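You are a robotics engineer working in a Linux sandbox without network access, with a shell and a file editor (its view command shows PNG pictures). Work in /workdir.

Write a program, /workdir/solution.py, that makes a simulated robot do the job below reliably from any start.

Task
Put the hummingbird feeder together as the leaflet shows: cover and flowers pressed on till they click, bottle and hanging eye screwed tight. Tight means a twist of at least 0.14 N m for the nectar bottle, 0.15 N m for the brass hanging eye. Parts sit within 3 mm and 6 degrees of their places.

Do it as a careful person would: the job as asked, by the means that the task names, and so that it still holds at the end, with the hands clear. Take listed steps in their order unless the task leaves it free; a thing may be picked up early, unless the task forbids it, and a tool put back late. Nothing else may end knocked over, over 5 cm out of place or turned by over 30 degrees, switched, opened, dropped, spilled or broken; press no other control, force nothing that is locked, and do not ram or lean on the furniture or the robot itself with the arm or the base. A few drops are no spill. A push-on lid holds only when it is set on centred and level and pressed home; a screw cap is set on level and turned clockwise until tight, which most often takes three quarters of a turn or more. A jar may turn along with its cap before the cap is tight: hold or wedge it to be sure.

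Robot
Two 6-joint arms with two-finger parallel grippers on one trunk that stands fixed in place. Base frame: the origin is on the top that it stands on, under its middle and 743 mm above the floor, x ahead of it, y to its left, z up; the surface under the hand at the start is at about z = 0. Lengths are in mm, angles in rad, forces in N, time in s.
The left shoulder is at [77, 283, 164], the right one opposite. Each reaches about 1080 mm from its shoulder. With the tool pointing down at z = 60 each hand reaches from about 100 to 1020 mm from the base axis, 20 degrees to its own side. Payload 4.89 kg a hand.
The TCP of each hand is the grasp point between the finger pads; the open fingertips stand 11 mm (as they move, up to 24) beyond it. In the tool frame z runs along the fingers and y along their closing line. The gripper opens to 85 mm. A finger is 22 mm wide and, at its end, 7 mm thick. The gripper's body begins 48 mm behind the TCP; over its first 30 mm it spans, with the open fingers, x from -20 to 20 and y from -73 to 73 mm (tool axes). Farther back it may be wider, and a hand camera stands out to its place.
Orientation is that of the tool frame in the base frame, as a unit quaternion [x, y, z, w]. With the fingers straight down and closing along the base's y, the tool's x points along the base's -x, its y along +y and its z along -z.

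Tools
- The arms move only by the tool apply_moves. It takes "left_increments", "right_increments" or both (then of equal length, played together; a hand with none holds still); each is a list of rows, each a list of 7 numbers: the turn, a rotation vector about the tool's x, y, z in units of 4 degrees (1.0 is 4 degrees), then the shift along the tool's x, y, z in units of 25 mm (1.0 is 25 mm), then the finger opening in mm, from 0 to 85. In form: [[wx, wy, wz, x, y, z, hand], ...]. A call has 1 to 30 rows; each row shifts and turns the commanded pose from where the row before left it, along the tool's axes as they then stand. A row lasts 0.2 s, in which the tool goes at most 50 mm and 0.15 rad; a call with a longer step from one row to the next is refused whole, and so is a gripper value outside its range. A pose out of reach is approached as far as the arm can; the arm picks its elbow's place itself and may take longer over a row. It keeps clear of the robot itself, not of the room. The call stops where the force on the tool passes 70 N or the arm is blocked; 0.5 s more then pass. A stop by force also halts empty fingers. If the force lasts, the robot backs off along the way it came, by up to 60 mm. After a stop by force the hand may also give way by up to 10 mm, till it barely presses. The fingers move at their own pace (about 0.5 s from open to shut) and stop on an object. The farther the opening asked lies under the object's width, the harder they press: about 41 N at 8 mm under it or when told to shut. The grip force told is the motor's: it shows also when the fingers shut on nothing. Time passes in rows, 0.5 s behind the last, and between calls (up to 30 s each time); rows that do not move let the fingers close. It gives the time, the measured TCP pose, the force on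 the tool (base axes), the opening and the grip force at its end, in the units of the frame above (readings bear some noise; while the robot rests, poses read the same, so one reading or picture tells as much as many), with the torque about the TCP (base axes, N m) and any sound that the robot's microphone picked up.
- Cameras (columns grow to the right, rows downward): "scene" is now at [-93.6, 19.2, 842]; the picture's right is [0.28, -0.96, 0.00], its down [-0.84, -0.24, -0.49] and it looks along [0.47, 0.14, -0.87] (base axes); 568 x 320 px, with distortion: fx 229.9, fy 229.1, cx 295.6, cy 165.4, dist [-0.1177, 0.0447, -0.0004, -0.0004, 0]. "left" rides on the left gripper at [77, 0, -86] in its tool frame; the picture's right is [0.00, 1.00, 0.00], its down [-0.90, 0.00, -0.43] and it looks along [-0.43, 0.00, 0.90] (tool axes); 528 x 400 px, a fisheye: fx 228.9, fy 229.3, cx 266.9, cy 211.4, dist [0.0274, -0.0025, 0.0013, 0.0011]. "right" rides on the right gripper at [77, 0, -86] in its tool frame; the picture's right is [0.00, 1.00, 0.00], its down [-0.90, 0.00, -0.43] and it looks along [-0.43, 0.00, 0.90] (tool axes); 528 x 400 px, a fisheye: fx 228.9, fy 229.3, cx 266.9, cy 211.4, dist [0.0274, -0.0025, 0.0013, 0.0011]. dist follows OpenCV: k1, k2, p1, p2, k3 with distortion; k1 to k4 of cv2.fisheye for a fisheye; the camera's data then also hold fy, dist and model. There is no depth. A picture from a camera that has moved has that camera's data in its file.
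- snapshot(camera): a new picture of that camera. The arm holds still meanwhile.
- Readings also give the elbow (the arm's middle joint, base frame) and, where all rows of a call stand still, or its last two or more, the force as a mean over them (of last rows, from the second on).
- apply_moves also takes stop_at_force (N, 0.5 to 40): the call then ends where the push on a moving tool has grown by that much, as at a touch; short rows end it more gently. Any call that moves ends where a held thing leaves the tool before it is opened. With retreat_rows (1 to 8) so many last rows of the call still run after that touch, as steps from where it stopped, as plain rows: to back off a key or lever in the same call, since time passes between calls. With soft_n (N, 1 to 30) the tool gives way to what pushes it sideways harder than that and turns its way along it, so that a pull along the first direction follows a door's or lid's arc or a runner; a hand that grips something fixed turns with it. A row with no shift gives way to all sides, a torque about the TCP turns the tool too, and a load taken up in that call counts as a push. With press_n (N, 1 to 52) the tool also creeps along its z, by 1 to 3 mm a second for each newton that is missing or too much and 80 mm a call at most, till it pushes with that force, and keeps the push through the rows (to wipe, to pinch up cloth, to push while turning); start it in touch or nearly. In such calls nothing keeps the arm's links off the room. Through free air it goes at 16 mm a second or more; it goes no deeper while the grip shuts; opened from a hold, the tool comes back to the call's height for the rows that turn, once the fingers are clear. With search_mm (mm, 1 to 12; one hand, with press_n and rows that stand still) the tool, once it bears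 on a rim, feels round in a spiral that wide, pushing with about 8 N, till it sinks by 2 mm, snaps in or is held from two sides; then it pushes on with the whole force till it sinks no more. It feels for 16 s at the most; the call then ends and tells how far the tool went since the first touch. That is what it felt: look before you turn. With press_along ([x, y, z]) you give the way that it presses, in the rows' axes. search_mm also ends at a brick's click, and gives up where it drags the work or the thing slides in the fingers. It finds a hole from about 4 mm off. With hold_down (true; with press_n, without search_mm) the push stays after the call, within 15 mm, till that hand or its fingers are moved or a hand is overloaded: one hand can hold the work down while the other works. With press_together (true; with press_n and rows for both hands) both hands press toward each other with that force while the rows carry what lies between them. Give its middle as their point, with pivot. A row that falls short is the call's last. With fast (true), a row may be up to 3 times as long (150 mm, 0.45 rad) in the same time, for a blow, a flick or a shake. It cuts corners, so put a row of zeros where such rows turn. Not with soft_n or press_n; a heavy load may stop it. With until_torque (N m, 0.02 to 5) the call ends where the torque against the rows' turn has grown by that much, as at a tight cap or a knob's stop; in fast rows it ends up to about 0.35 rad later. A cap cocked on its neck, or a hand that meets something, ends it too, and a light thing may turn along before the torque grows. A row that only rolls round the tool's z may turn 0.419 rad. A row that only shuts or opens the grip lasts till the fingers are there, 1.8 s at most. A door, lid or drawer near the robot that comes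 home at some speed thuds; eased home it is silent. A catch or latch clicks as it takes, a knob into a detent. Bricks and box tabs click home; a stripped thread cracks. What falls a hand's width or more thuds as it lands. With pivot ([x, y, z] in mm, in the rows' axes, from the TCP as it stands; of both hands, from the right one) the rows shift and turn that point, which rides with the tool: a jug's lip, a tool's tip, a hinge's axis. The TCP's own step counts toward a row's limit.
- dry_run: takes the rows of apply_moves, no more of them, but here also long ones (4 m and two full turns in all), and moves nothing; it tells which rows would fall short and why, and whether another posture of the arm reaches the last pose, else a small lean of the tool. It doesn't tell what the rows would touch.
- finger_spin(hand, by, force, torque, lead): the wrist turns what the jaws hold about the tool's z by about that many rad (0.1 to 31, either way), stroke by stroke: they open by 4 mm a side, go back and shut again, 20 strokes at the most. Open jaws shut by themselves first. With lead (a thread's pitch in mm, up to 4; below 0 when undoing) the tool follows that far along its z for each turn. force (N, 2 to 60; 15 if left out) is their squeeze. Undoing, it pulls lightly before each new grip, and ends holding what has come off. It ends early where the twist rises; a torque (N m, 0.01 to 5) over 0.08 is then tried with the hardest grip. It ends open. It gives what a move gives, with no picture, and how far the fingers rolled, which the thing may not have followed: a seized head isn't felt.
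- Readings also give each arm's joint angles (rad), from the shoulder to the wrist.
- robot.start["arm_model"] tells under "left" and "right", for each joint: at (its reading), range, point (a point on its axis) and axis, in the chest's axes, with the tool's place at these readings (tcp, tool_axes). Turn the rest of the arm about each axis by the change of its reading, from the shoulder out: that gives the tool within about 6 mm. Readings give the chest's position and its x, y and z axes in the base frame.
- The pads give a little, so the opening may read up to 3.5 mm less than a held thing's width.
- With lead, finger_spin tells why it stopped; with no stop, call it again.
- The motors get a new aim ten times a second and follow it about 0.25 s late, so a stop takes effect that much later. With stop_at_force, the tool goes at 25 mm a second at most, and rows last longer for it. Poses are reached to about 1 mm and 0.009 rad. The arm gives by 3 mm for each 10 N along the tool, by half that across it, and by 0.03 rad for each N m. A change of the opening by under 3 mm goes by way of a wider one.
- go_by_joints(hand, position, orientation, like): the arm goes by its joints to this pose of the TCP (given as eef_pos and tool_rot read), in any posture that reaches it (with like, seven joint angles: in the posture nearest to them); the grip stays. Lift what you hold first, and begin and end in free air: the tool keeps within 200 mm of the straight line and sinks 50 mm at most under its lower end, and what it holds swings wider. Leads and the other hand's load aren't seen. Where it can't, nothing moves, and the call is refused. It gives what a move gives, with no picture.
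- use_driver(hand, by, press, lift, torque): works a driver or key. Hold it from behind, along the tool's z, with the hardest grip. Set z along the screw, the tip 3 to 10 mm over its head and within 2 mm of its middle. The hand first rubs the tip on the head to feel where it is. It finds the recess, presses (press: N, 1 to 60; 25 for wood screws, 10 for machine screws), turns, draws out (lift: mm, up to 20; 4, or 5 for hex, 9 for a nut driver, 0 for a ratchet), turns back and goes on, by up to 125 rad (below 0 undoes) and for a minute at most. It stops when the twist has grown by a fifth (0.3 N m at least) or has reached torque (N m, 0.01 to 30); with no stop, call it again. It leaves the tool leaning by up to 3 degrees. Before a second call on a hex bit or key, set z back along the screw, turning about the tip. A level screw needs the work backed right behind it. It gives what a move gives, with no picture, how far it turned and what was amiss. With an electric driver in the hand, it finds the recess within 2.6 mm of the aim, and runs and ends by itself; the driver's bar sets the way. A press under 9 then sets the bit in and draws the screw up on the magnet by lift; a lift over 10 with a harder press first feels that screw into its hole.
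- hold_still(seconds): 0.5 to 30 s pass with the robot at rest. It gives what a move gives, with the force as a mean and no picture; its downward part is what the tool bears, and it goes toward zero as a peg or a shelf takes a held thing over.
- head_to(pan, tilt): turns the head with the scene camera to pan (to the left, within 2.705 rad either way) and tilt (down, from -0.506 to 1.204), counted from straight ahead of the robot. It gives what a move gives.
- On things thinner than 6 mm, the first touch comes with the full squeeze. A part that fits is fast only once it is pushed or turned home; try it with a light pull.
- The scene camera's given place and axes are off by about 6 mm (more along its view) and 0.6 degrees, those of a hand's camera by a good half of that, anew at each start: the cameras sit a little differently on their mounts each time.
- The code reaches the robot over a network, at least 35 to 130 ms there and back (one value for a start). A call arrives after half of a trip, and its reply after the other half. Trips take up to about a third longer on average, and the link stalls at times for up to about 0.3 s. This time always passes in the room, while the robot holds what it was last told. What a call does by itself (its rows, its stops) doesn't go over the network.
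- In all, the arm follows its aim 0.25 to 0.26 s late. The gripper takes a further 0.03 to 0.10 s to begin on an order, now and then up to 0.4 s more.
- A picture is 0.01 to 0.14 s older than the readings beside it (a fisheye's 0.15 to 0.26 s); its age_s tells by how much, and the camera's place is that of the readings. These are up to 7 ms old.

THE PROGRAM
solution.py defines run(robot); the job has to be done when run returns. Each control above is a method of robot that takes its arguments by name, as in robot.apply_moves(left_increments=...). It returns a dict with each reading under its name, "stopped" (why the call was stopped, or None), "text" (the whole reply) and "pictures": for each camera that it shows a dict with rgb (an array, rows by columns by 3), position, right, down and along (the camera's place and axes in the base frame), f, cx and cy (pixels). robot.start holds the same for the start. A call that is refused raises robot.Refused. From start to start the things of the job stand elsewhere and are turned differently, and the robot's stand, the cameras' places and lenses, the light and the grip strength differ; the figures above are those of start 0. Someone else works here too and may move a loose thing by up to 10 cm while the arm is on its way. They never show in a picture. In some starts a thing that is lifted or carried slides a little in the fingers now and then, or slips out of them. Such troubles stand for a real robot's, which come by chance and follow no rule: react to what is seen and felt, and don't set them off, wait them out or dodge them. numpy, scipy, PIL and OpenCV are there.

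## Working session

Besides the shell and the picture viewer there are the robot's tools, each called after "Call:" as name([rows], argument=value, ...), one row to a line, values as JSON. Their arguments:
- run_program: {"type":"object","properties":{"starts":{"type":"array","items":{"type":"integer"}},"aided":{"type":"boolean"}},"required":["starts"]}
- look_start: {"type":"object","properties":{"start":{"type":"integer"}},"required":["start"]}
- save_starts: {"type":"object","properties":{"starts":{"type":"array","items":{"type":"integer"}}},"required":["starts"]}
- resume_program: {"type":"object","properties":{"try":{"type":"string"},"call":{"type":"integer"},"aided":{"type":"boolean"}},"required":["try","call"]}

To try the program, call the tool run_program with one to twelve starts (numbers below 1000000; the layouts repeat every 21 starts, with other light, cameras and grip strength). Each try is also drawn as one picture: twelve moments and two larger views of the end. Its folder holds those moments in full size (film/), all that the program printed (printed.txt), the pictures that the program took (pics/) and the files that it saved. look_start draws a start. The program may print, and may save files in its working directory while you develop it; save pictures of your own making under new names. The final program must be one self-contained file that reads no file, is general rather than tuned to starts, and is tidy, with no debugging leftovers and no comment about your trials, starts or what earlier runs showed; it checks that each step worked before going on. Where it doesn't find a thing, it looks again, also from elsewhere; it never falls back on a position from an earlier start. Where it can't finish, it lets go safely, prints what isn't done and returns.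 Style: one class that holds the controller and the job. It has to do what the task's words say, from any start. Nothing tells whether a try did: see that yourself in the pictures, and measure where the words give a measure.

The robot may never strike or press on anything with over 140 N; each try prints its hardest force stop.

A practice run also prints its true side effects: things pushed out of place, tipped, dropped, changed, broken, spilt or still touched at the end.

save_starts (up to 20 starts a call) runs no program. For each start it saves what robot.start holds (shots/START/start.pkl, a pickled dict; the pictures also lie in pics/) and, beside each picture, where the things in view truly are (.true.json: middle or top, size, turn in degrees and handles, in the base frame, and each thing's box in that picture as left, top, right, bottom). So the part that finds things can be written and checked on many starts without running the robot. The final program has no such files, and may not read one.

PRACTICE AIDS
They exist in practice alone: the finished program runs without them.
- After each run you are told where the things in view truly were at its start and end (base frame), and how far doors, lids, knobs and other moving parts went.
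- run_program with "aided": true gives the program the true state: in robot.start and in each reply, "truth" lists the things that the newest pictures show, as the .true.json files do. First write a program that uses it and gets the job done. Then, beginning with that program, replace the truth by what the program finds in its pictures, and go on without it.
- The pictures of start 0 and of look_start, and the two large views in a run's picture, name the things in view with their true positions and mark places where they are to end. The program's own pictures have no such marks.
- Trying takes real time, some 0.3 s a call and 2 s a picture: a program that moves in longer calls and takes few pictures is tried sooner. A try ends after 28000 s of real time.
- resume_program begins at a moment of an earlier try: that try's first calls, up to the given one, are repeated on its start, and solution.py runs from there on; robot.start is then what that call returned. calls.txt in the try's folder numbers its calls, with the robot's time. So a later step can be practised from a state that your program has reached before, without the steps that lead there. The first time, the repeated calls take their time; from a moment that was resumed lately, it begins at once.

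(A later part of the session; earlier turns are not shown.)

```bash
cd /workdir && ls && wc -l src/* && cat build.sh x2.py x10.py sm.sh sm2.sh
```

```text
build.sh
col.py
dev.py
drytest.py
e1.py
e10.py
e11.py
e12.py
e13.py
e14.py
e15.py
e2.py
e3.py
e4.py
e5.py
e6.py
e7.py
e8.py
e9.py
ed.py
fake.py
lib.py
meas.py
mont.py
pics
pr.sh
rect.py
runs
shots
show.py
sm.sh
sm2.sh
solution.py
src
start0
t1.py
t10.py
t11.py
t12.py
t13.py
t14.py
t15.py
t16.py
t17.py
t18.py
t19.py
t2.py
t20.py
t21.py
t22.py
t23.py
t24.py
t25.py
t26.py
t27.py
t28.py
t29.py
t3.py
t30.py
t31.py
t32.py
t33.py
t34.py
t35.py
t36.py
t37.py
t38.py
t4.py
t5.py
t6.py
t7.py
t8.py
t9.py
tab.py
v
x1.py
x10.py
x2.py
x3.py
x4.py
x5.py
x6.py
x7.py
x8.py
x9.py
    79 src/a_head.py
   149 src/b_parts.py
    83 src/c_camera.py
   172 src/d_arm.py
   197 src/e_vision.py
    85 src/f_edges.py
   192 src/g1_motion.py
   192 src/g2_seeing.py
   315 src/g3_handling.py
   310 src/g4_job.py
  1774 total
#!/bin/bash
# build.sh [tail.py]: solution.py from src (+ a development tail)
cd /workdir; cat src/*.py > solution.py; for t in "$@"; do cat $t >> solution.py; done


import pickle,time,traceback
np.set_printoptions(precision=1,suppress=True,linewidth=200)
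SAVE=True;CAP=1500;MAXTROUBLE=7
def f1(v): return '('+' '.join(f'{x:.1f}' for x in np.ravel(v))+')'
class Stop(Exception):pass
LOG=open('log.txt','w');_print=print;TROUBLE=[]
def print(*a):
    _print(*a);_print(*a,file=LOG,flush=True);TROUBLE.append(a)
    if len(TROUBLE)>MAXTROUBLE:raise Stop()
class Dev(FeederJob):
    n=0;truth=[];calls=0;t0=time.time()
    def log(self,*a): _print(f"{self.reading['t']:.0f}s r{time.time()-self.t0:.0f} c{self.calls} p{self.n}",*a,file=LOG,flush=True)
    def call(self,control,**kw):
        self.calls+=1
        if self.reading['t']>CAP or time.time()-self.t0>3600:raise Stop()
        super().call(control,**kw)
        h=re.findall(r"heard: (.*)", self.reading["text"])
        if h:self.log('HEARD',h)
        for l in self.reading['text'].split('\n'):
            if re.search('leant|short|slid|touch|brush',l) and 'as much as' not in l:self.log('NOTE',l[:160])
        if self.reading['stopped'] and 'as much as' not in self.reading['stopped'] and 'until_torque' not in kw:self.log('STOP',self.reading['stopped'][:150])
    def look(self,c):
        self.calls+=1
        r=self.robot.snapshot(camera=c);self.n+=1;self.truth=r.get('truth') or []
        v=self.view_of(c,r['pictures'][c]);v['n']=self.n
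        if SAVE:pickle.dump({'pic':r['pictures'][c],'last':{k:v for k,v in self.reading.items() if k!='pictures'},'truth':self.truth,'corr':self.correction[c],'hand':c,'corrs':dict(self.correction),'cal':set(self.calibrated),
          'things':[(t.kind,t.pose,t in self.feeder,t is self.held) for t in self.things],'in_hand':self.held.in_hand if self.held else None},open(f'{self.n:03d}.pkl','wb'))
        return v
    def err(self,t):
        T=[x for x in self.truth if x['name'].endswith(t.kind)]
        if not T:return ''
        m=t.pose[:3,3] if t.kind=='leaflet' else middle_of(t.kind,t.pose);x=min(T,key=lambda x:np.linalg.norm(m-x['centre']))
        return f"err{f1(m-x['centre'])} t{x['tilt']}"+(f" dyaw{np.degrees(wrap(yaw_of(t.pose)-np.radians(x['yaw']),np.pi/2)):.0f}" if t.kind in('cover','dish','eye') else '')
    def survey(self):
        super().survey();self.log('SURVEY',self.missing(),' '.join(f"{t.kind[:3]}({t.pose[0,3]:.0f},{t.pose[1,3]:.0f}"+(f" y{np.degrees(yaw_of(t.pose)):.0f})" if t.kind=='leaflet' else ')') for t in self.things))
    def recognise(self,part,views,reach=150.):
        b=part.pose;r=super().recognise(part,views,reach)
        self.log(' rec',part.kind,len(views),r,f1(part.pose[:3,3]),f'tilt{np.degrees(tilt_of(part.pose)):.0f} moved{gap(b,part.pose):.1f}',self.err(part));return r
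    def fit_feeder(self,views):
        b=self.feeder[0].pose;r=super().fit_feeder(views)
        self.log(' feeder',r,f1(self.feeder[0].pose[:2,3]),f'moved{gap(b,self.feeder[0].pose):.1f}',self.err(self.feeder[:2][-1]),*[f'rod{f1(apply(t.pose,192*UP)[:2])}' for t in self.feeder if t.kind=='bottle']);return r
    def in_reach(self,hand,poses):
        self.calls+=1;r=self.robot.dry_run(**self.rows(hand,self.tool(hand),poses))['text']
        if 'fall short' in r:self.log('DRY',r[:250])
        return 'fall short' not in r
    def calibrate(self,hand):
        if hand not in self.calibrated:
            super().calibrate(hand);C=self.correction[hand];self.log('CAL',hand,f1(C[:3,3]),f1(np.degrees(turn_vector(C[:3,:3]))*10),self.err(self.feeder[0]))
    def grip(self,part,hand,grasp,opening,width):
        self.grips=getattr(self,'grips',0)+1
        if self.grips>24:raise Stop()
        super().grip(part,hand,grasp,opening,width)
        self.log('GRIP',part.kind,hand,f'w{self.width(hand)} lean{np.degrees(np.pi-tilt_of(grasp)):.0f} roll{self.roll(hand):.1f}',f1(apply(part.in_hand,part.grip)))
    def fit_held(self,view):
        p=self.held;b=p.in_hand;r=super().fit_held(view)
        self.log(' held',p.kind,'shift',f1(apply(p.in_hand,p.grip)-apply(b,p.grip)),'deg',f1(np.degrees(turn_vector(p.in_hand[:3,:3]@b[:3,:3].T))),self.err(p));return r
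    def lower(self,pose,force,step):
        r=super().lower(pose,force,step);h=self.held.hand
        self.log('  low',f'f{force}',f1(r[:3,3]),'stop' if self.reading['stopped'] else '',f1(self.reading[h+'_wrist_force']));return r
    def feel_in(self,part,seat):
        self.log('FEEL',part.kind,f1(seat[:3,3]));return super().feel_in(part,seat)
    def twist(self,part,angle,**kw):
        super().twist(part,angle,**kw);r=self.reading[part.hand+'_ft_torque'][2]
        self.log('  tw',f'{angle:.2f} roll{self.roll(part.hand):.2f} T{r:.2f}',f1(part.pose[:3,3]),f1(self.reading[part.hand+'_wrist_force']),'stop' if self.reading['stopped'] else '')
    def tighten(self,part,push):
        r=super().tighten(part,push)
        self.log('  tw',f'0.06 roll{self.roll(part.hand):.2f} T{r:.2f}',f1(part.pose[:3,3]),f1(self.reading[part.hand+'_wrist_force']));return r
    def drag(self,part):
        b=part.pose;super().drag(part);self.log('NOTE drag',part.kind,f1(b[:3,3]),f1(part.pose[:3,3]))
    def wind_back(self,part,firmly):
        super().wind_back(part,firmly);self.log('  wb',f'w{part.width} roll{self.roll(part.hand):.2f}',f1(self.carried()[:3,3]),f1(self.reading[part.hand+'_wrist_force']),f"T{self.reading[part.hand+'_ft_torque'][2]:.2f}")
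    def poke(self,hand,spots):
        super().poke(hand,spots);self.log('NOTE poke',hand,len(spots),self.sprung())
    def put_down(self):
        p=self.held;super().put_down();self.log('PUT',p.kind,f1(p.pose[:3,3]),f'tilt{np.degrees(tilt_of(p.pose)):.0f}')
    def inspect(self,part):
        r=super().inspect(part);self.log('INSPECT',part.kind,r,f'{part.pose[2,3]-FITS[part.kind][3]:.1f}',self.err(part),[(x['name'].split()[-1],x['yaw']) for x in self.truth if x['name'].split()[-1] in('dish','cover')]);return r
def run(robot):
    try:Dev(robot).run()
    except Stop:_print('capped')
    except Exception:_print(traceback.format_exc()[-1500:])
CAP=1900;MAXTROUBLE=12
class Dev(Dev):
    def assemble(self):
        super().assemble();part=self.feeder[-1];h=part.hand
        for cyc in range(9):
            var=(cyc+self.calls)%3 if cyc==0 else (var+1)%3
            self.mend();self.grips=0
            if self.sprung():break
            self.grip_again(part);self.square(part);part.level,part.slack=self.carried()[2,3],0.
            n=lambda:self.sounds.count('pop');p0=n();F=[];T=[]
            for k in range(12):
                if n()>p0:break
                sg=1 if k%4 in(0,3) else -1
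                if var==0:
                    pose=self.carried();self.play(h,[frame([*part.axis,pose[2,3]],turn(UP*(yaw_of(pose)-sg*a)))@inverse(part.in_hand) for a in(.03,.06)],press_n=4.)
                else:self.call('apply_moves',**{h+'_increments':[[0,0,.43*sg,0,0,0,0]]*2},press_n=4.,**({'soft_n':1.} if var==2 else {}))
                F.append(self.reading[h+'_wrist_force']);T.append(sg*self.reading[h+'_ft_torque'][2])
            p1=n();self.let_go();self.feeder.append(part);F=np.array(F)
            self.log('NOTE CYC',var,'steps',len(F),'pop',p1-p0,'rel',n()-p1,'Flat',f1(np.sqrt((F[:,:2]**2).sum(1).mean())),'Fz',f1([F[:,2].mean(),F[:,2].std()]),f'T{np.mean(T):.2f}')
            part.pose=frame(min(self.seats('eye'),key=lambda q:gap(q,part.pose))[:3,3],turn(UP*yaw_of(part.pose)))
        self.mend()
#!/bin/bash
# sm.sh NNN: compact summary of the dev logs of a run_program call
for d in /workdir/runs/$1*; do echo "== $d"; python3 - $d <<'P'
import sys,re
out=[];taps=0;T=[]
for l in open(sys.argv[1]+'/log.txt'):
    l=l.rstrip();m=re.match(r'(\d+)s r\d+ c\d+ p(\d+) +(.*)',l)
    if not m:out.append('  !! '+l);continue
    t,p,s=m.groups();w=s.split()
    if w[0]=='low':taps+=1
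    elif w[0]=='tw' and w[1]=='0.06':T.append(w[3][2:]+'/'+re.findall(r'([-\d.]+)\)',s)[-1])
    elif w[0]=='GRIP':out.append(f'{t}s p{p} {w[1]} {w[2][0]} {w[3]} {w[4]}');taps=0
    elif w[0]=='held':out[-1]+=' held'+re.sub(r'held \w+ shift ','',s).replace(' deg ','')
    elif w[0]=='PUT':out[-1]+=' '+s
    elif w[0]=='HEARD':out[-1]+=' '+w[1]
    elif w[0]=='INSPECT':out[-1]+=f' lows{taps} {" ".join(T)} -> {w[2]} {w[3]} @{t}';T=[]
    elif w[0] in('NOTE','STOP','DRY'):out.append(f'  {t}s p{p} '+s[:130])
    elif w[0]=='SURVEY':out.append(f'{t}s p{p} '+s[:s.index(']')+1])
    elif w[0]=='CAL':out.append(f'{t}s p{p} '+s)
    elif w[0] in('rec','feeder'):
        mv=float(re.search(r'moved([\d.]+)',s).group(1));e=re.search(r'err\((.*?)\)',s)
        if mv>15 or 'False' in s or (e and max(abs(float(x)) for x in e.group(1).split()[:2])>3.5):out.append(f'  {t}s p{p} '+s[:110])
print('\n'.join(out))
P
done
#!/bin/bash
# sm2.sh NNN: only what is unusual
./sm.sh $1 | python3 -c "
import sys,re
for l in sys.stdin:
    l=l.rstrip()
    if re.match(r'\d+s p\d+ (SURVEY \[\]|CAL)',l) or re.match(r'  \d+s p\d+ feeder True .*moved\d\.',l) or 'put together' in l:continue
    m=re.match(r'\d+s p\d+ (flower|cover|roof|cup) .* lows(\d+) +-> True (\S+)',l)
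    if m and int(m.group(2))<7 and abs(float(m.group(3)))<2 and 'pop' not in l:continue
    l=re.sub(r' held\(([^)]*)\)\(([^)]*)\) err\(([^)]*)\)',lambda m:m.group(0) if max(abs(float(x)) for g in m.groups() for x in g.split())>2.5 else '',l)
    print(re.sub(r'/[-\d.]+','',l)[:260] if l[0]!='=' else l[17:])
"
```

```bash
cd /workdir && cat src/g1_motion.py src/g2_seeing.py
```

```text
# ---------------------------------------------------------------- the job

class FeederJob:
    """Drives the robot and puts the feeder together, one arm at a time."""

    def __init__(self, robot):
        self.robot, self.reading = robot, robot.start
        self.shoulder = {hand: np.add(robot.start["chest position"], robot.start["arm_model"][hand]["point"][0])
                         for hand in HANDS}
        self.command = dict.fromkeys(HANDS, 85.0)
        self.correction = dict.fromkeys(HANDS + ("scene",), np.eye(4))
        self.calibrated = set()
        self.things, self.feeder = [], []
        self.names = itertools.count()
        self.held = self.dropped = None
        self.sounds, self.mended = [], 0

    # ------------------------------------------------------------ readings and plain moves

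    def call(self, control, **arguments):
        self.reading = getattr(self.robot, control)(**arguments)
        for line in re.findall(r"heard: (.*)", self.reading["text"]):
            self.sounds += re.findall(r"[a-z]+", line)

    def tool(self, hand):
        return frame(self.reading[hand + "_eef_pos"], Rotation.from_quat(self.reading[hand + "_tool_rot"]).as_matrix())

    def width(self, hand):
        return self.reading[hand + "_opening"]

    def rows(self, hand, start, poses):
        steps = [inverse(before) @ pose for before, pose in zip([start, *poses], poses)]
        return {hand + "_increments": [[*map(float, turn_vector(step[:3, :3]) / np.radians(4)), *map(float, step[:3, 3] / 25),
                                        float(self.command[hand])] for step in steps]}

    def in_reach(self, hand, poses):
        return "fall short" not in self.robot.dry_run(**self.rows(hand, self.tool(hand), poses))["text"]

    def play(self, hand, poses, **options):
        """Goes through these poses, a row for each. Tells whether the move was stopped."""
        for first in range(0, len(poses), 30):
            start = self.tool(hand)
            if first and np.linalg.norm((poses[first - 1] - start)[:3, 3]) > 6:
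                start = poses[first - 1]
            self.call("apply_moves", **self.rows(hand, start, poses[first:first + 30]), **options)
            if self.reading["stopped"]:
                return True
        return False

    def move(self, hand, pose, step=20.0, **options):
        return self.play(hand, [*straight(self.tool(hand), pose, step), pose], **options)

    def settle(self, hand, pose, within=0.6):
        """Corrects the hand until its measured pose is the one asked for."""
        for _ in range(4):
            error = inverse(self.tool(hand)) @ pose
            if np.linalg.norm(error[:3, 3]) < within and np.linalg.norm(turn_vector(error[:3, :3])) < 0.012 * within / 0.6:
                return
            if self.move(hand, pose, 5.0, stop_at_force=5.0):
                return

    def back_off(self, hand, by=HOVER):
        self.move(hand, self.tool(hand) @ frame(-by * UP), 12.0)

    def fingers(self, hand, *openings):
        """Takes the fingers through these openings."""
        rows = [[0.0] * 6 + [float(np.clip(opening, 0, 85))] for opening in openings]
        self.command[hand] = rows[-1][6]
        self.call("apply_moves", **{hand + "_increments": rows})

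    def shut(self, hand, width):
        """Shuts the fingers, slowly where they are to meet a thing of this width."""
        self.fingers(hand, width + 7.0, width + 3.5, width, 0.0)

    def release(self, part):
        """Opens the fingers little by little, so that what they hold settles softly."""
        first = max(self.width(part.hand) - 3.2, self.command[part.hand] + 3.2)
        self.fingers(part.hand, *np.arange(first, part.opening - 3.2, 3.2)[:4], part.opening)

    # ------------------------------------------------------------ keeping clear

    def of_kind(self, kind):
        return [thing for thing in self.things if thing.kind == kind]

    def bulk(self, hand, opening=None, leeway=0.0):
        """The hand and what it holds, the latter less some leeway, or else the bare hand at this opening, as balls."""
        balls = hand_balls(opening or min(self.width(hand), 85))
        if self.held and self.held.hand == hand and not opening:
            points = apply(self.held.in_hand, np.vstack([cloud[::2] for _, cloud in solids(self.held.kind)[:8]]))
            balls = np.vstack([balls, np.column_stack([points, np.full(len(points), -leeway)])])
        return balls

    def room_from_things(self, balls, ignore=()):
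        """Least distance of each set of balls from the table and the things on it."""
        room = (balls[..., 2] - balls[..., 3]).min(-1)
        for thing in self.things:
            if thing is not self.held and thing not in ignore:
                distance = distance_to(thing.kind, apply(inverse(thing.pose), balls[..., :3])) - balls[..., 3]
                room = np.minimum(room, distance.min(-1) - (8 if thing.kind == "leaflet" else 0))
        return room

    def room_for_arm(self, hand, poses, balls):
        """What is left of the margins that the arm keeps from itself, the mast, the things and the wall."""
        links, exists = arm_links(self.shoulder[hand], SIDE[hand], poses)
        arm, tool = link_balls(links[:, 2:]), placed_balls(poses, balls)
        wrist = np.concatenate([link_balls(links[:, 5:]), tool], 1)
        whole = np.concatenate([arm, tool], 1)
        rooms = [np.where(exists, 1e3, -1e3), capsule_room(wrist, links[:, :3]) - 36, capsule_room(whole, MAST) - 34,
                 capsule_room(tool, links[:, 3:5]) - 30, self.room_from_things(arm[:, 16:]) - 20,
                 self.room_from_things(link_balls(links[:, 1:3])) + 8]
        for leaflet in self.of_kind("leaflet"):
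            local, base = (apply(inverse(leaflet.pose), points) for points in (whole[..., :3], self.shoulder[hand]))
            wall = base[1] + 72 if base[1] > -130 else 120 + 0.33 * abs(local[..., 0])
            rooms.append((wall - local[..., 1] - whole[..., 3]).min(-1))
        return np.min(rooms, axis=0)

    def room(self, hand, poses, margin=18.0, opening=None):
        return np.minimum(self.room_for_arm(hand, poses, self.bulk(hand, opening, 18.0)),
                          self.room_from_things(placed_balls(poses, self.bulk(hand, opening))) - margin)

    def capsules(self, hand, pose):
        """An arm with its hand, as capsules."""
        balls = placed_balls(pose[None], np.array([[0, 0, -20, 62], [0, 0, -75, 76], [75, 0, -100, 28]], float))[0]
        links = arm_links(self.shoulder[hand], SIDE[hand], pose[None])[0][0]
        return np.vstack([links, np.column_stack([balls[:, :3], balls])])

    def room_from_other(self, hand, poses, other_pose):
        links = arm_links(self.shoulder[hand], SIDE[hand], poses)[0]
        balls = np.concatenate([link_balls(links[:, 2:]), placed_balls(poses, self.bulk(hand, leeway=6.0))], 1)
        return capsule_room(balls, self.capsules(OTHER[hand], other_pose)) - 38

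    def parking(self, hand):
        """High poses in which an arm may wait, the nearest first."""
        bearings = SIDE[hand] * np.array([0.0, -0.45, 0.4, 0.85, 1.3] if self.of_kind("leaflet") else [0.0, -0.45])
        position = self.shoulder[hand] * [1, 1, 0] + PARKING_RADIUS * heading(bearings) + PARKING_HEIGHT * UP
        poses = poses_with_roll(self.shoulder[hand], SIDE[hand], position, np.tile(-UP, (len(bearings), 1)), 0 * bearings)
        poses = poses[self.room(hand, poses) >= 0]
        return sorted(poses, key=lambda pose: gap(pose, self.tool(hand))) or [self.tool(hand)]

    def workable(self, hand, poses, margin=18.0, opening=None, squeeze=0.0):
        """Room at these poses, given that the other arm may be parked wherever it suits and be passed closer by squeeze."""
        room = self.room(hand, poses, margin, opening)
        good = room >= 0
        if good.any():
            apart = np.max([self.room_from_other(hand, poses[good], pose) for pose in self.parking(OTHER[hand])], axis=0)
            room[good] = np.minimum(apart + squeeze, room[good])
        return room

    def ways(self, hand, goal):
        """Ways to the goal that are clear of all but the other arm."""
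        step = 25.0 if self.held and self.held.hand == hand else 40.0
        for poses in routes(self.shoulder[hand], SIDE[hand], self.tool(hand), goal, step):
            if passable(poses, lambda some: self.room(hand, some)):
                yield poses

    def route(self, hand, ways, other_pose):
        """The first of these ways that is clear of the other arm, or None."""
        return next((poses[1:] for poses in ways if passable(poses, lambda some: self.room_from_other(hand, some, other_pose))), None)

    def travel(self, hand, goal, then=(), make_way=True):
        """Goes to a pose in free air, if there is a way. The other arm is parked clear of the poses that follow, too."""
        other, ends = OTHER[hand], np.array([goal, *then])
        places = [(min(self.room_from_other(hand, ends, pose).min(), 0), pose) for pose in self.parking(other)]
        places = sorted([place for place in places if place[0] >= -SQUEEZE], key=lambda place: -place[0])
        any_way, *copies = itertools.tee(self.ways(hand, goal), len(places) + 1)
        for (_, waiting), ways in zip(places, copies):
            way = self.route(hand, ways, waiting)
            parked = np.linalg.norm((waiting - self.tool(other))[:3, 3]) < 15
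            way_out = [] if parked or way is None else self.route(other, self.ways(other, waiting), self.tool(hand))
            if way is not None and way_out is not None:
                self.follow(other, way_out)
                self.follow(hand, way)
                return True
        only_crowded = make_way and bool(places) and next(any_way, None) is not None
        return only_crowded and self.park(hand) and self.travel(hand, goal, then, False)

    def park(self, hand):
        """Takes an arm to a waiting pose. Tells whether it had to move for that."""
        for pose in self.parking(hand):
            way = self.route(hand, self.ways(hand, pose), self.tool(OTHER[hand]))
            if way is not None:
                self.follow(hand, way)
                return len(way) > 5
        return False

    def follow(self, hand, way):
        if len(way) and (self.play(hand, way) or np.linalg.norm((way[-1] - self.tool(hand))[:3, 3]) > 15):
            raise RuntimeError(f"the {hand} arm was held up on its way")
        if len(way) > 1 and np.linalg.norm((way[-1] - self.tool(hand))[:3, 3]) > 5:
            self.move(hand, way[-1])

    # ------------------------------------------------------------ seeing

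    def look(self, camera):
        return self.view_of(camera, self.robot.snapshot(camera=camera)["pictures"][camera])

    def view_of(self, camera, picture):
        arms = [self.capsules(hand, self.tool(hand))[:7 if hand == camera else None] for hand in HANDS]
        pole = np.linspace([0, 0, 100, 20], [-140, 0, 745, 20], 30)
        robot = np.vstack([link_balls(np.vstack([MAST[:2], *arms])), pole])
        gripper = () if camera == "scene" else (camera, self.tool(camera), min(self.width(camera), 85))
        return develop(make_view(picture, self.correction[camera], robot, *gripper))

    def look_at(self, hand, target, distance, slant, roll):
        """A list with one picture of a point, from the side that leaves the wrist nearest to this roll, or with none."""
        others = [other for other in self.things if np.linalg.norm(other.pose[:2, 3] - target[:2]) > 15]
        for farther, flatter in ((0, 1), (50, 1), (50, 0.7), (140, 1), (140, 0.6), (260, 0.7)):
            poses = view_poses(target, distance + farther, slant * flatter)
            poses = poses[self.workable(hand, poses) >= 0]
            blocked = [hidden(target, (pose @ CAMERA)[:3, 3], others, slack=7.0) for pose in poses]
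            for pose in poses[np.argsort(abs(self.roll(hand, poses) - roll) + 2.5 * np.array(blocked))[:6:3]]:
                if self.travel(hand, pose):
                    return [self.look(hand)]
        return []

    def roll(self, hand, poses=None):
        return roll_of(self.shoulder[hand], SIDE[hand], self.tool(hand) if poses is None else poses)

    def others(self, thing):
        return [other for other in self.things if other is not thing]

    def loose(self, kind):
        return [thing for thing in self.of_kind(kind) if thing not in self.feeder]

    def missing(self):
        return [kind for kind in ("dish", *dict.fromkeys(ORDER)) if len(self.of_kind(kind)) < max(ORDER.count(kind), 1)]

    def add(self, kind, pose):
        self.things.append(SimpleNamespace(name=next(self.names), kind=kind, pose=pose, tries=0, fast=kind == "dish",
                                           heard=0, spots=[], shunned={hand: [] for hand in HANDS}))

    def floor_at(self, place):
        """Height of what a small thing would lie on at this place."""
        for thing in self.of_kind("block") + [thing for thing in self.feeder if thing.kind == "cover"]:
            top = 20.0 if thing.kind == "block" else 34.0
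            if distance_to(thing.kind, apply(inverse(thing.pose), [*place[:2], top - 2])) < 0:
                return top
        return 0.0

    def finds(self, kind, views, others, tilts, wanted=lambda place: True):
        """Likely poses of a thing, on the table or on other things, that no other thing takes up, as (score, pose)."""
        found, radius = [], SHAPES[kind]["blob"][2]
        for tilt, floor in itertools.product(tilts, (0.0, 20.0, 34.0) if radius < 30 else (0.0,)):
            found += candidates(kind, views, others, tilt, floor,
                                lambda place: wanted(place) and (radius > 30 or self.floor_at(place) == floor))
        return [(score, pose) for score, pose in found if score > 0.3 and self.vacant(kind, pose, others)]

    def vacant(self, kind, pose, others):
        patch, radius = patch_of(kind, pose), SHAPES[kind]["blob"][2]
        return all(distance_to(other.kind, apply(inverse(other.pose), patch)) > min(0.25 * radius, 8)
                   and (other.kind != kind or gap(frame(patch), frame(patch_of(kind, other.pose))) > 1.5 * radius) for other in others)

    def identify(self, views, tipped):
        """Finds everything but the feeder anew in these views: the large things first, and the clearest of them first."""
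        self.things = self.feeder + self.of_kind("leaflet") * bool(self.feeder)
        for kinds in (("dish", "cover", "roof", "block"), ("bottle", "cup", "flower", "eye")):
            found = [(score, kind, pose) for kind in kinds if kind in self.missing() + ["block"]
                     for score, pose in self.finds(kind, views, self.things, (0.0, *SHAPES[kind].get("tipped", ()) * tipped))]
            for _, kind, pose in sorted(found, key=lambda entry: -entry[0]):
                if len(self.of_kind(kind)) < max(ORDER.count(kind), 1) and self.vacant(kind, pose, self.things):
                    self.add(kind, pose)
            if not self.of_kind("leaflet"):
                score, pose = find_leaflet(views, np.array([np.zeros(3)] + [thing.pose[:3, 3] for thing in self.things]))
                if score > 0.25:
                    self.add("leaflet", pose)

    def survey(self):
        """Looks over the table with all three cameras, from further places as long as a part is missing."""
        for hand in HANDS:
            self.park(hand)
        views = []
        for pan in (1.5, -1.3, 0.2):
            self.call("head_to", pan=pan, tilt=1.2)
            views.append(self.look("scene"))
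        for swing, height in ((0.0, 365), (1.3, 340), (-1.3, 340)):
            tipped = bool(self.feeder or swing)
            for hand, lookouts in LOOKOUTS.items():
                for x, y, yaw in lookouts:
                    pose = frame([x, y, height], fingers_down(yaw + swing, -0.2))
                    if self.workable(hand, pose[None])[0] >= 0 and self.travel(hand, pose):
                        views.append(self.look(hand))
                self.identify(views, tipped)
            self.feeder = self.feeder or self.of_kind("dish")
            for hand in LOOKOUTS if self.feeder else ():
                if hand not in self.calibrated and (hand == "right" or self.missing()) and self.attempt(self.calibrate, hand, 1):
                    for view in views:
                        view["pose"] = view["given"] @ self.correction[view["hand"] or "scene"]
                    self.identify(views, tipped)
            if not self.missing():
                break
        if not self.feeder:
            raise RuntimeError("the nectar dish was not found")

    def shows(self, thing, view):
        return likeness([window(view, thing.kind, thing.pose)], thing.kind, thing.pose)

    def refine(self, thing, views, others):
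        """Fits a loose thing to the edges in the views. Gives the share of its edges that agrees."""
        patch = patch_of(thing.kind, thing.pose)
        raised = float(self.floor_at(patch) > 0 and thing.kind != "block")
        spins = thing.kind in ("eye", "block") or 0.3 < tilt_of(thing.pose) < 3
        spread = [3, 3, 6 * raised, 0.03 * raised, 0.03 * raised, 0.2 * spins]
        agreement = fit_edges(views, [([thing], frame(patch), spread)], others, reaches=(8, 5, 3, 2, 1.5)[1 - int(raised):])
        if thing.kind == "cover":
            spin_into_place(views, [thing])
            agreement = fit_edges(views, [([thing], frame(patch), [1, 1, 0, 0, 0, 0.03])], others, reaches=(2, 1.5))
        return agreement

    def recognise(self, part, views, reach=150.0):
        """Finds a loose part within reach of its last place, and how it lies. Tells whether it is there."""
        last, others, trials = patch_of(part.kind, part.pose), self.others(part), []
        tilts, reach = (0.0, *SHAPES[part.kind].get("tipped", ())), reach + SHAPES[part.kind]["blob"][2]
        found = self.finds(part.kind, views, others, tilts, lambda place: np.linalg.norm((place - last)[:2]) < reach)
        found = [(score - np.linalg.norm((patch_of(part.kind, pose) - last)[:2]) / 1000
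                  - (0.03 + 0.05 * (len(views) < 2)) * (tilt_of(pose) > 0.3), pose) for score, pose in found]
        for score, pose in sorted(found, key=lambda entry: -entry[0])[:4]:
            trial = SimpleNamespace(kind=part.kind, pose=pose)
            trials.append((score + 0.4 * self.refine(trial, views, others), trial.pose))
        merit, pose = max(trials, key=lambda entry: entry[0], default=(0, None))
        if merit > 0.5:
            part.pose = pose
        return merit > 0.5

    def fit_feeder(self, views):
        """Measures where the feeder stands, also if it was moved. Tells whether it was seen."""
        before, marker = [thing.pose for thing in self.feeder], self.feeder[0]
        for thing in self.feeder:
            marker = thing if thing.kind in ("cover", "roof") else marker

        def fit_from(jump):
            for thing, pose in zip(self.feeder, before):
                thing.pose = shifted(pose, jump)
            pivot, copies = frame(self.feeder[0].pose[:3, 3]), [dict(view) for view in views]
            slack = [0, 0, 6 * (views[0]["hand"] not in self.calibrated), 0, 0, 0]
            fit_edges(copies, [(self.feeder, pivot, [3, 3, 0, 0, 0, 0])], self.things, slack, (7, 4, 2.5))
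            if marker.kind != "roof" or gap(views[0]["pose"], marker.pose) > 110:
                spin_into_place(copies, self.feeder)
            return fit_edges(copies, [(self.feeder, pivot, [1, 1, 0, 0, 0, 0.03])], self.things, slack, (2, 1.5))

        if fit_from(0) < 0.5:
            for thing, pose in zip(self.feeder, before):
                thing.pose = pose
            found = candidates(marker.kind, views, self.of_kind("leaflet"), floor=marker.pose[2, 3],
                               wanted=lambda place: np.linalg.norm(place[:2] - marker.pose[:2, 3]) < 160)
            jumps = [np.zeros(3)] + [(pose - marker.pose)[:3, 3] * [1, 1, 0] for score, pose in found[:2] if score > 0.15]
            if fit_from(max(jumps, key=fit_from)) < 0.33:
                for thing, pose in zip(self.feeder, before):
                    thing.pose = pose
                return False
        stack = [thing for thing in self.feeder if thing.kind in ("bottle", "roof", "cup", "eye") and thing.fast]
        if stack:
            fit_edges(views, [(stack, frame(stack[0].pose[:3, 3]), [0.3, 0.3, 0, 0.006, 0.006, 0])], self.things,
                      reaches=(3, 2, 1.5))
        return True

    def feeder_top(self):
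        return max(apply(thing.pose, 2 * extent(thing.kind)[0])[2] for thing in self.feeder)

    def view_feeder(self, hand, height, distance, slant, roll):
        """Looks at the feeder at this height and measures it; from farther off and other sides if it does not show."""
        for farther, aside in ((0, 0), (120, 1.5), (0, -1.5), (200, 3)):
            target = self.feeder[0].pose[:3, 3] + height * UP
            views = self.look_at(hand, target, distance + farther, slant, wrap(roll + aside))
            if views and self.fit_feeder(views) and np.linalg.norm(self.feeder[0].pose[:2, 3] - target[:2]) < 40:
                return views
        raise RuntimeError("the feeder is not to be seen")

    def calibrate(self, hand):
        """Finds how a hand's camera sits on its mount, from views all round the feeder."""
        if hand in self.calibrated:
            return
        views, side, height = [], np.sign(self.roll(hand)) or 1.0, min(self.feeder_top() / 2, 60)
        for distance, slant, roll in ((200, 0.45, 2.4), (270, 0.75, 0.8), (200, 0.45, -0.8), (230, 0.6, -2.4)):
            before = self.feeder[0].pose
            view = self.view_feeder(hand, height, distance + 2 * (height - 15), slant, side * roll)
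            views = views * (gap(before, self.feeder[0].pose) < 20) + view
        groups = [(self.feeder, frame(self.feeder[0].pose[:3, 3]), [5, 5, 0, 0, 0, 0.05])]
        groups += [([thing], frame(thing.pose[:3, 3]), [5, 5, 0, 0, 0, 0]) for thing in self.loose("cover") + self.loose("roof")]
        if fit_edges(views, groups, self.things, [4, 4, 4, 0.007, 0.007, 0.007], (9, 7, 5, 3, 2, 1.5, 1.5)) < 0.35 or len(views) < 3:
            raise RuntimeError(f"the {hand} camera could not be calibrated")
        self.correction[hand] = inverse(views[0]["given"]) @ views[0]["pose"]
        self.calibrated.add(hand)
```

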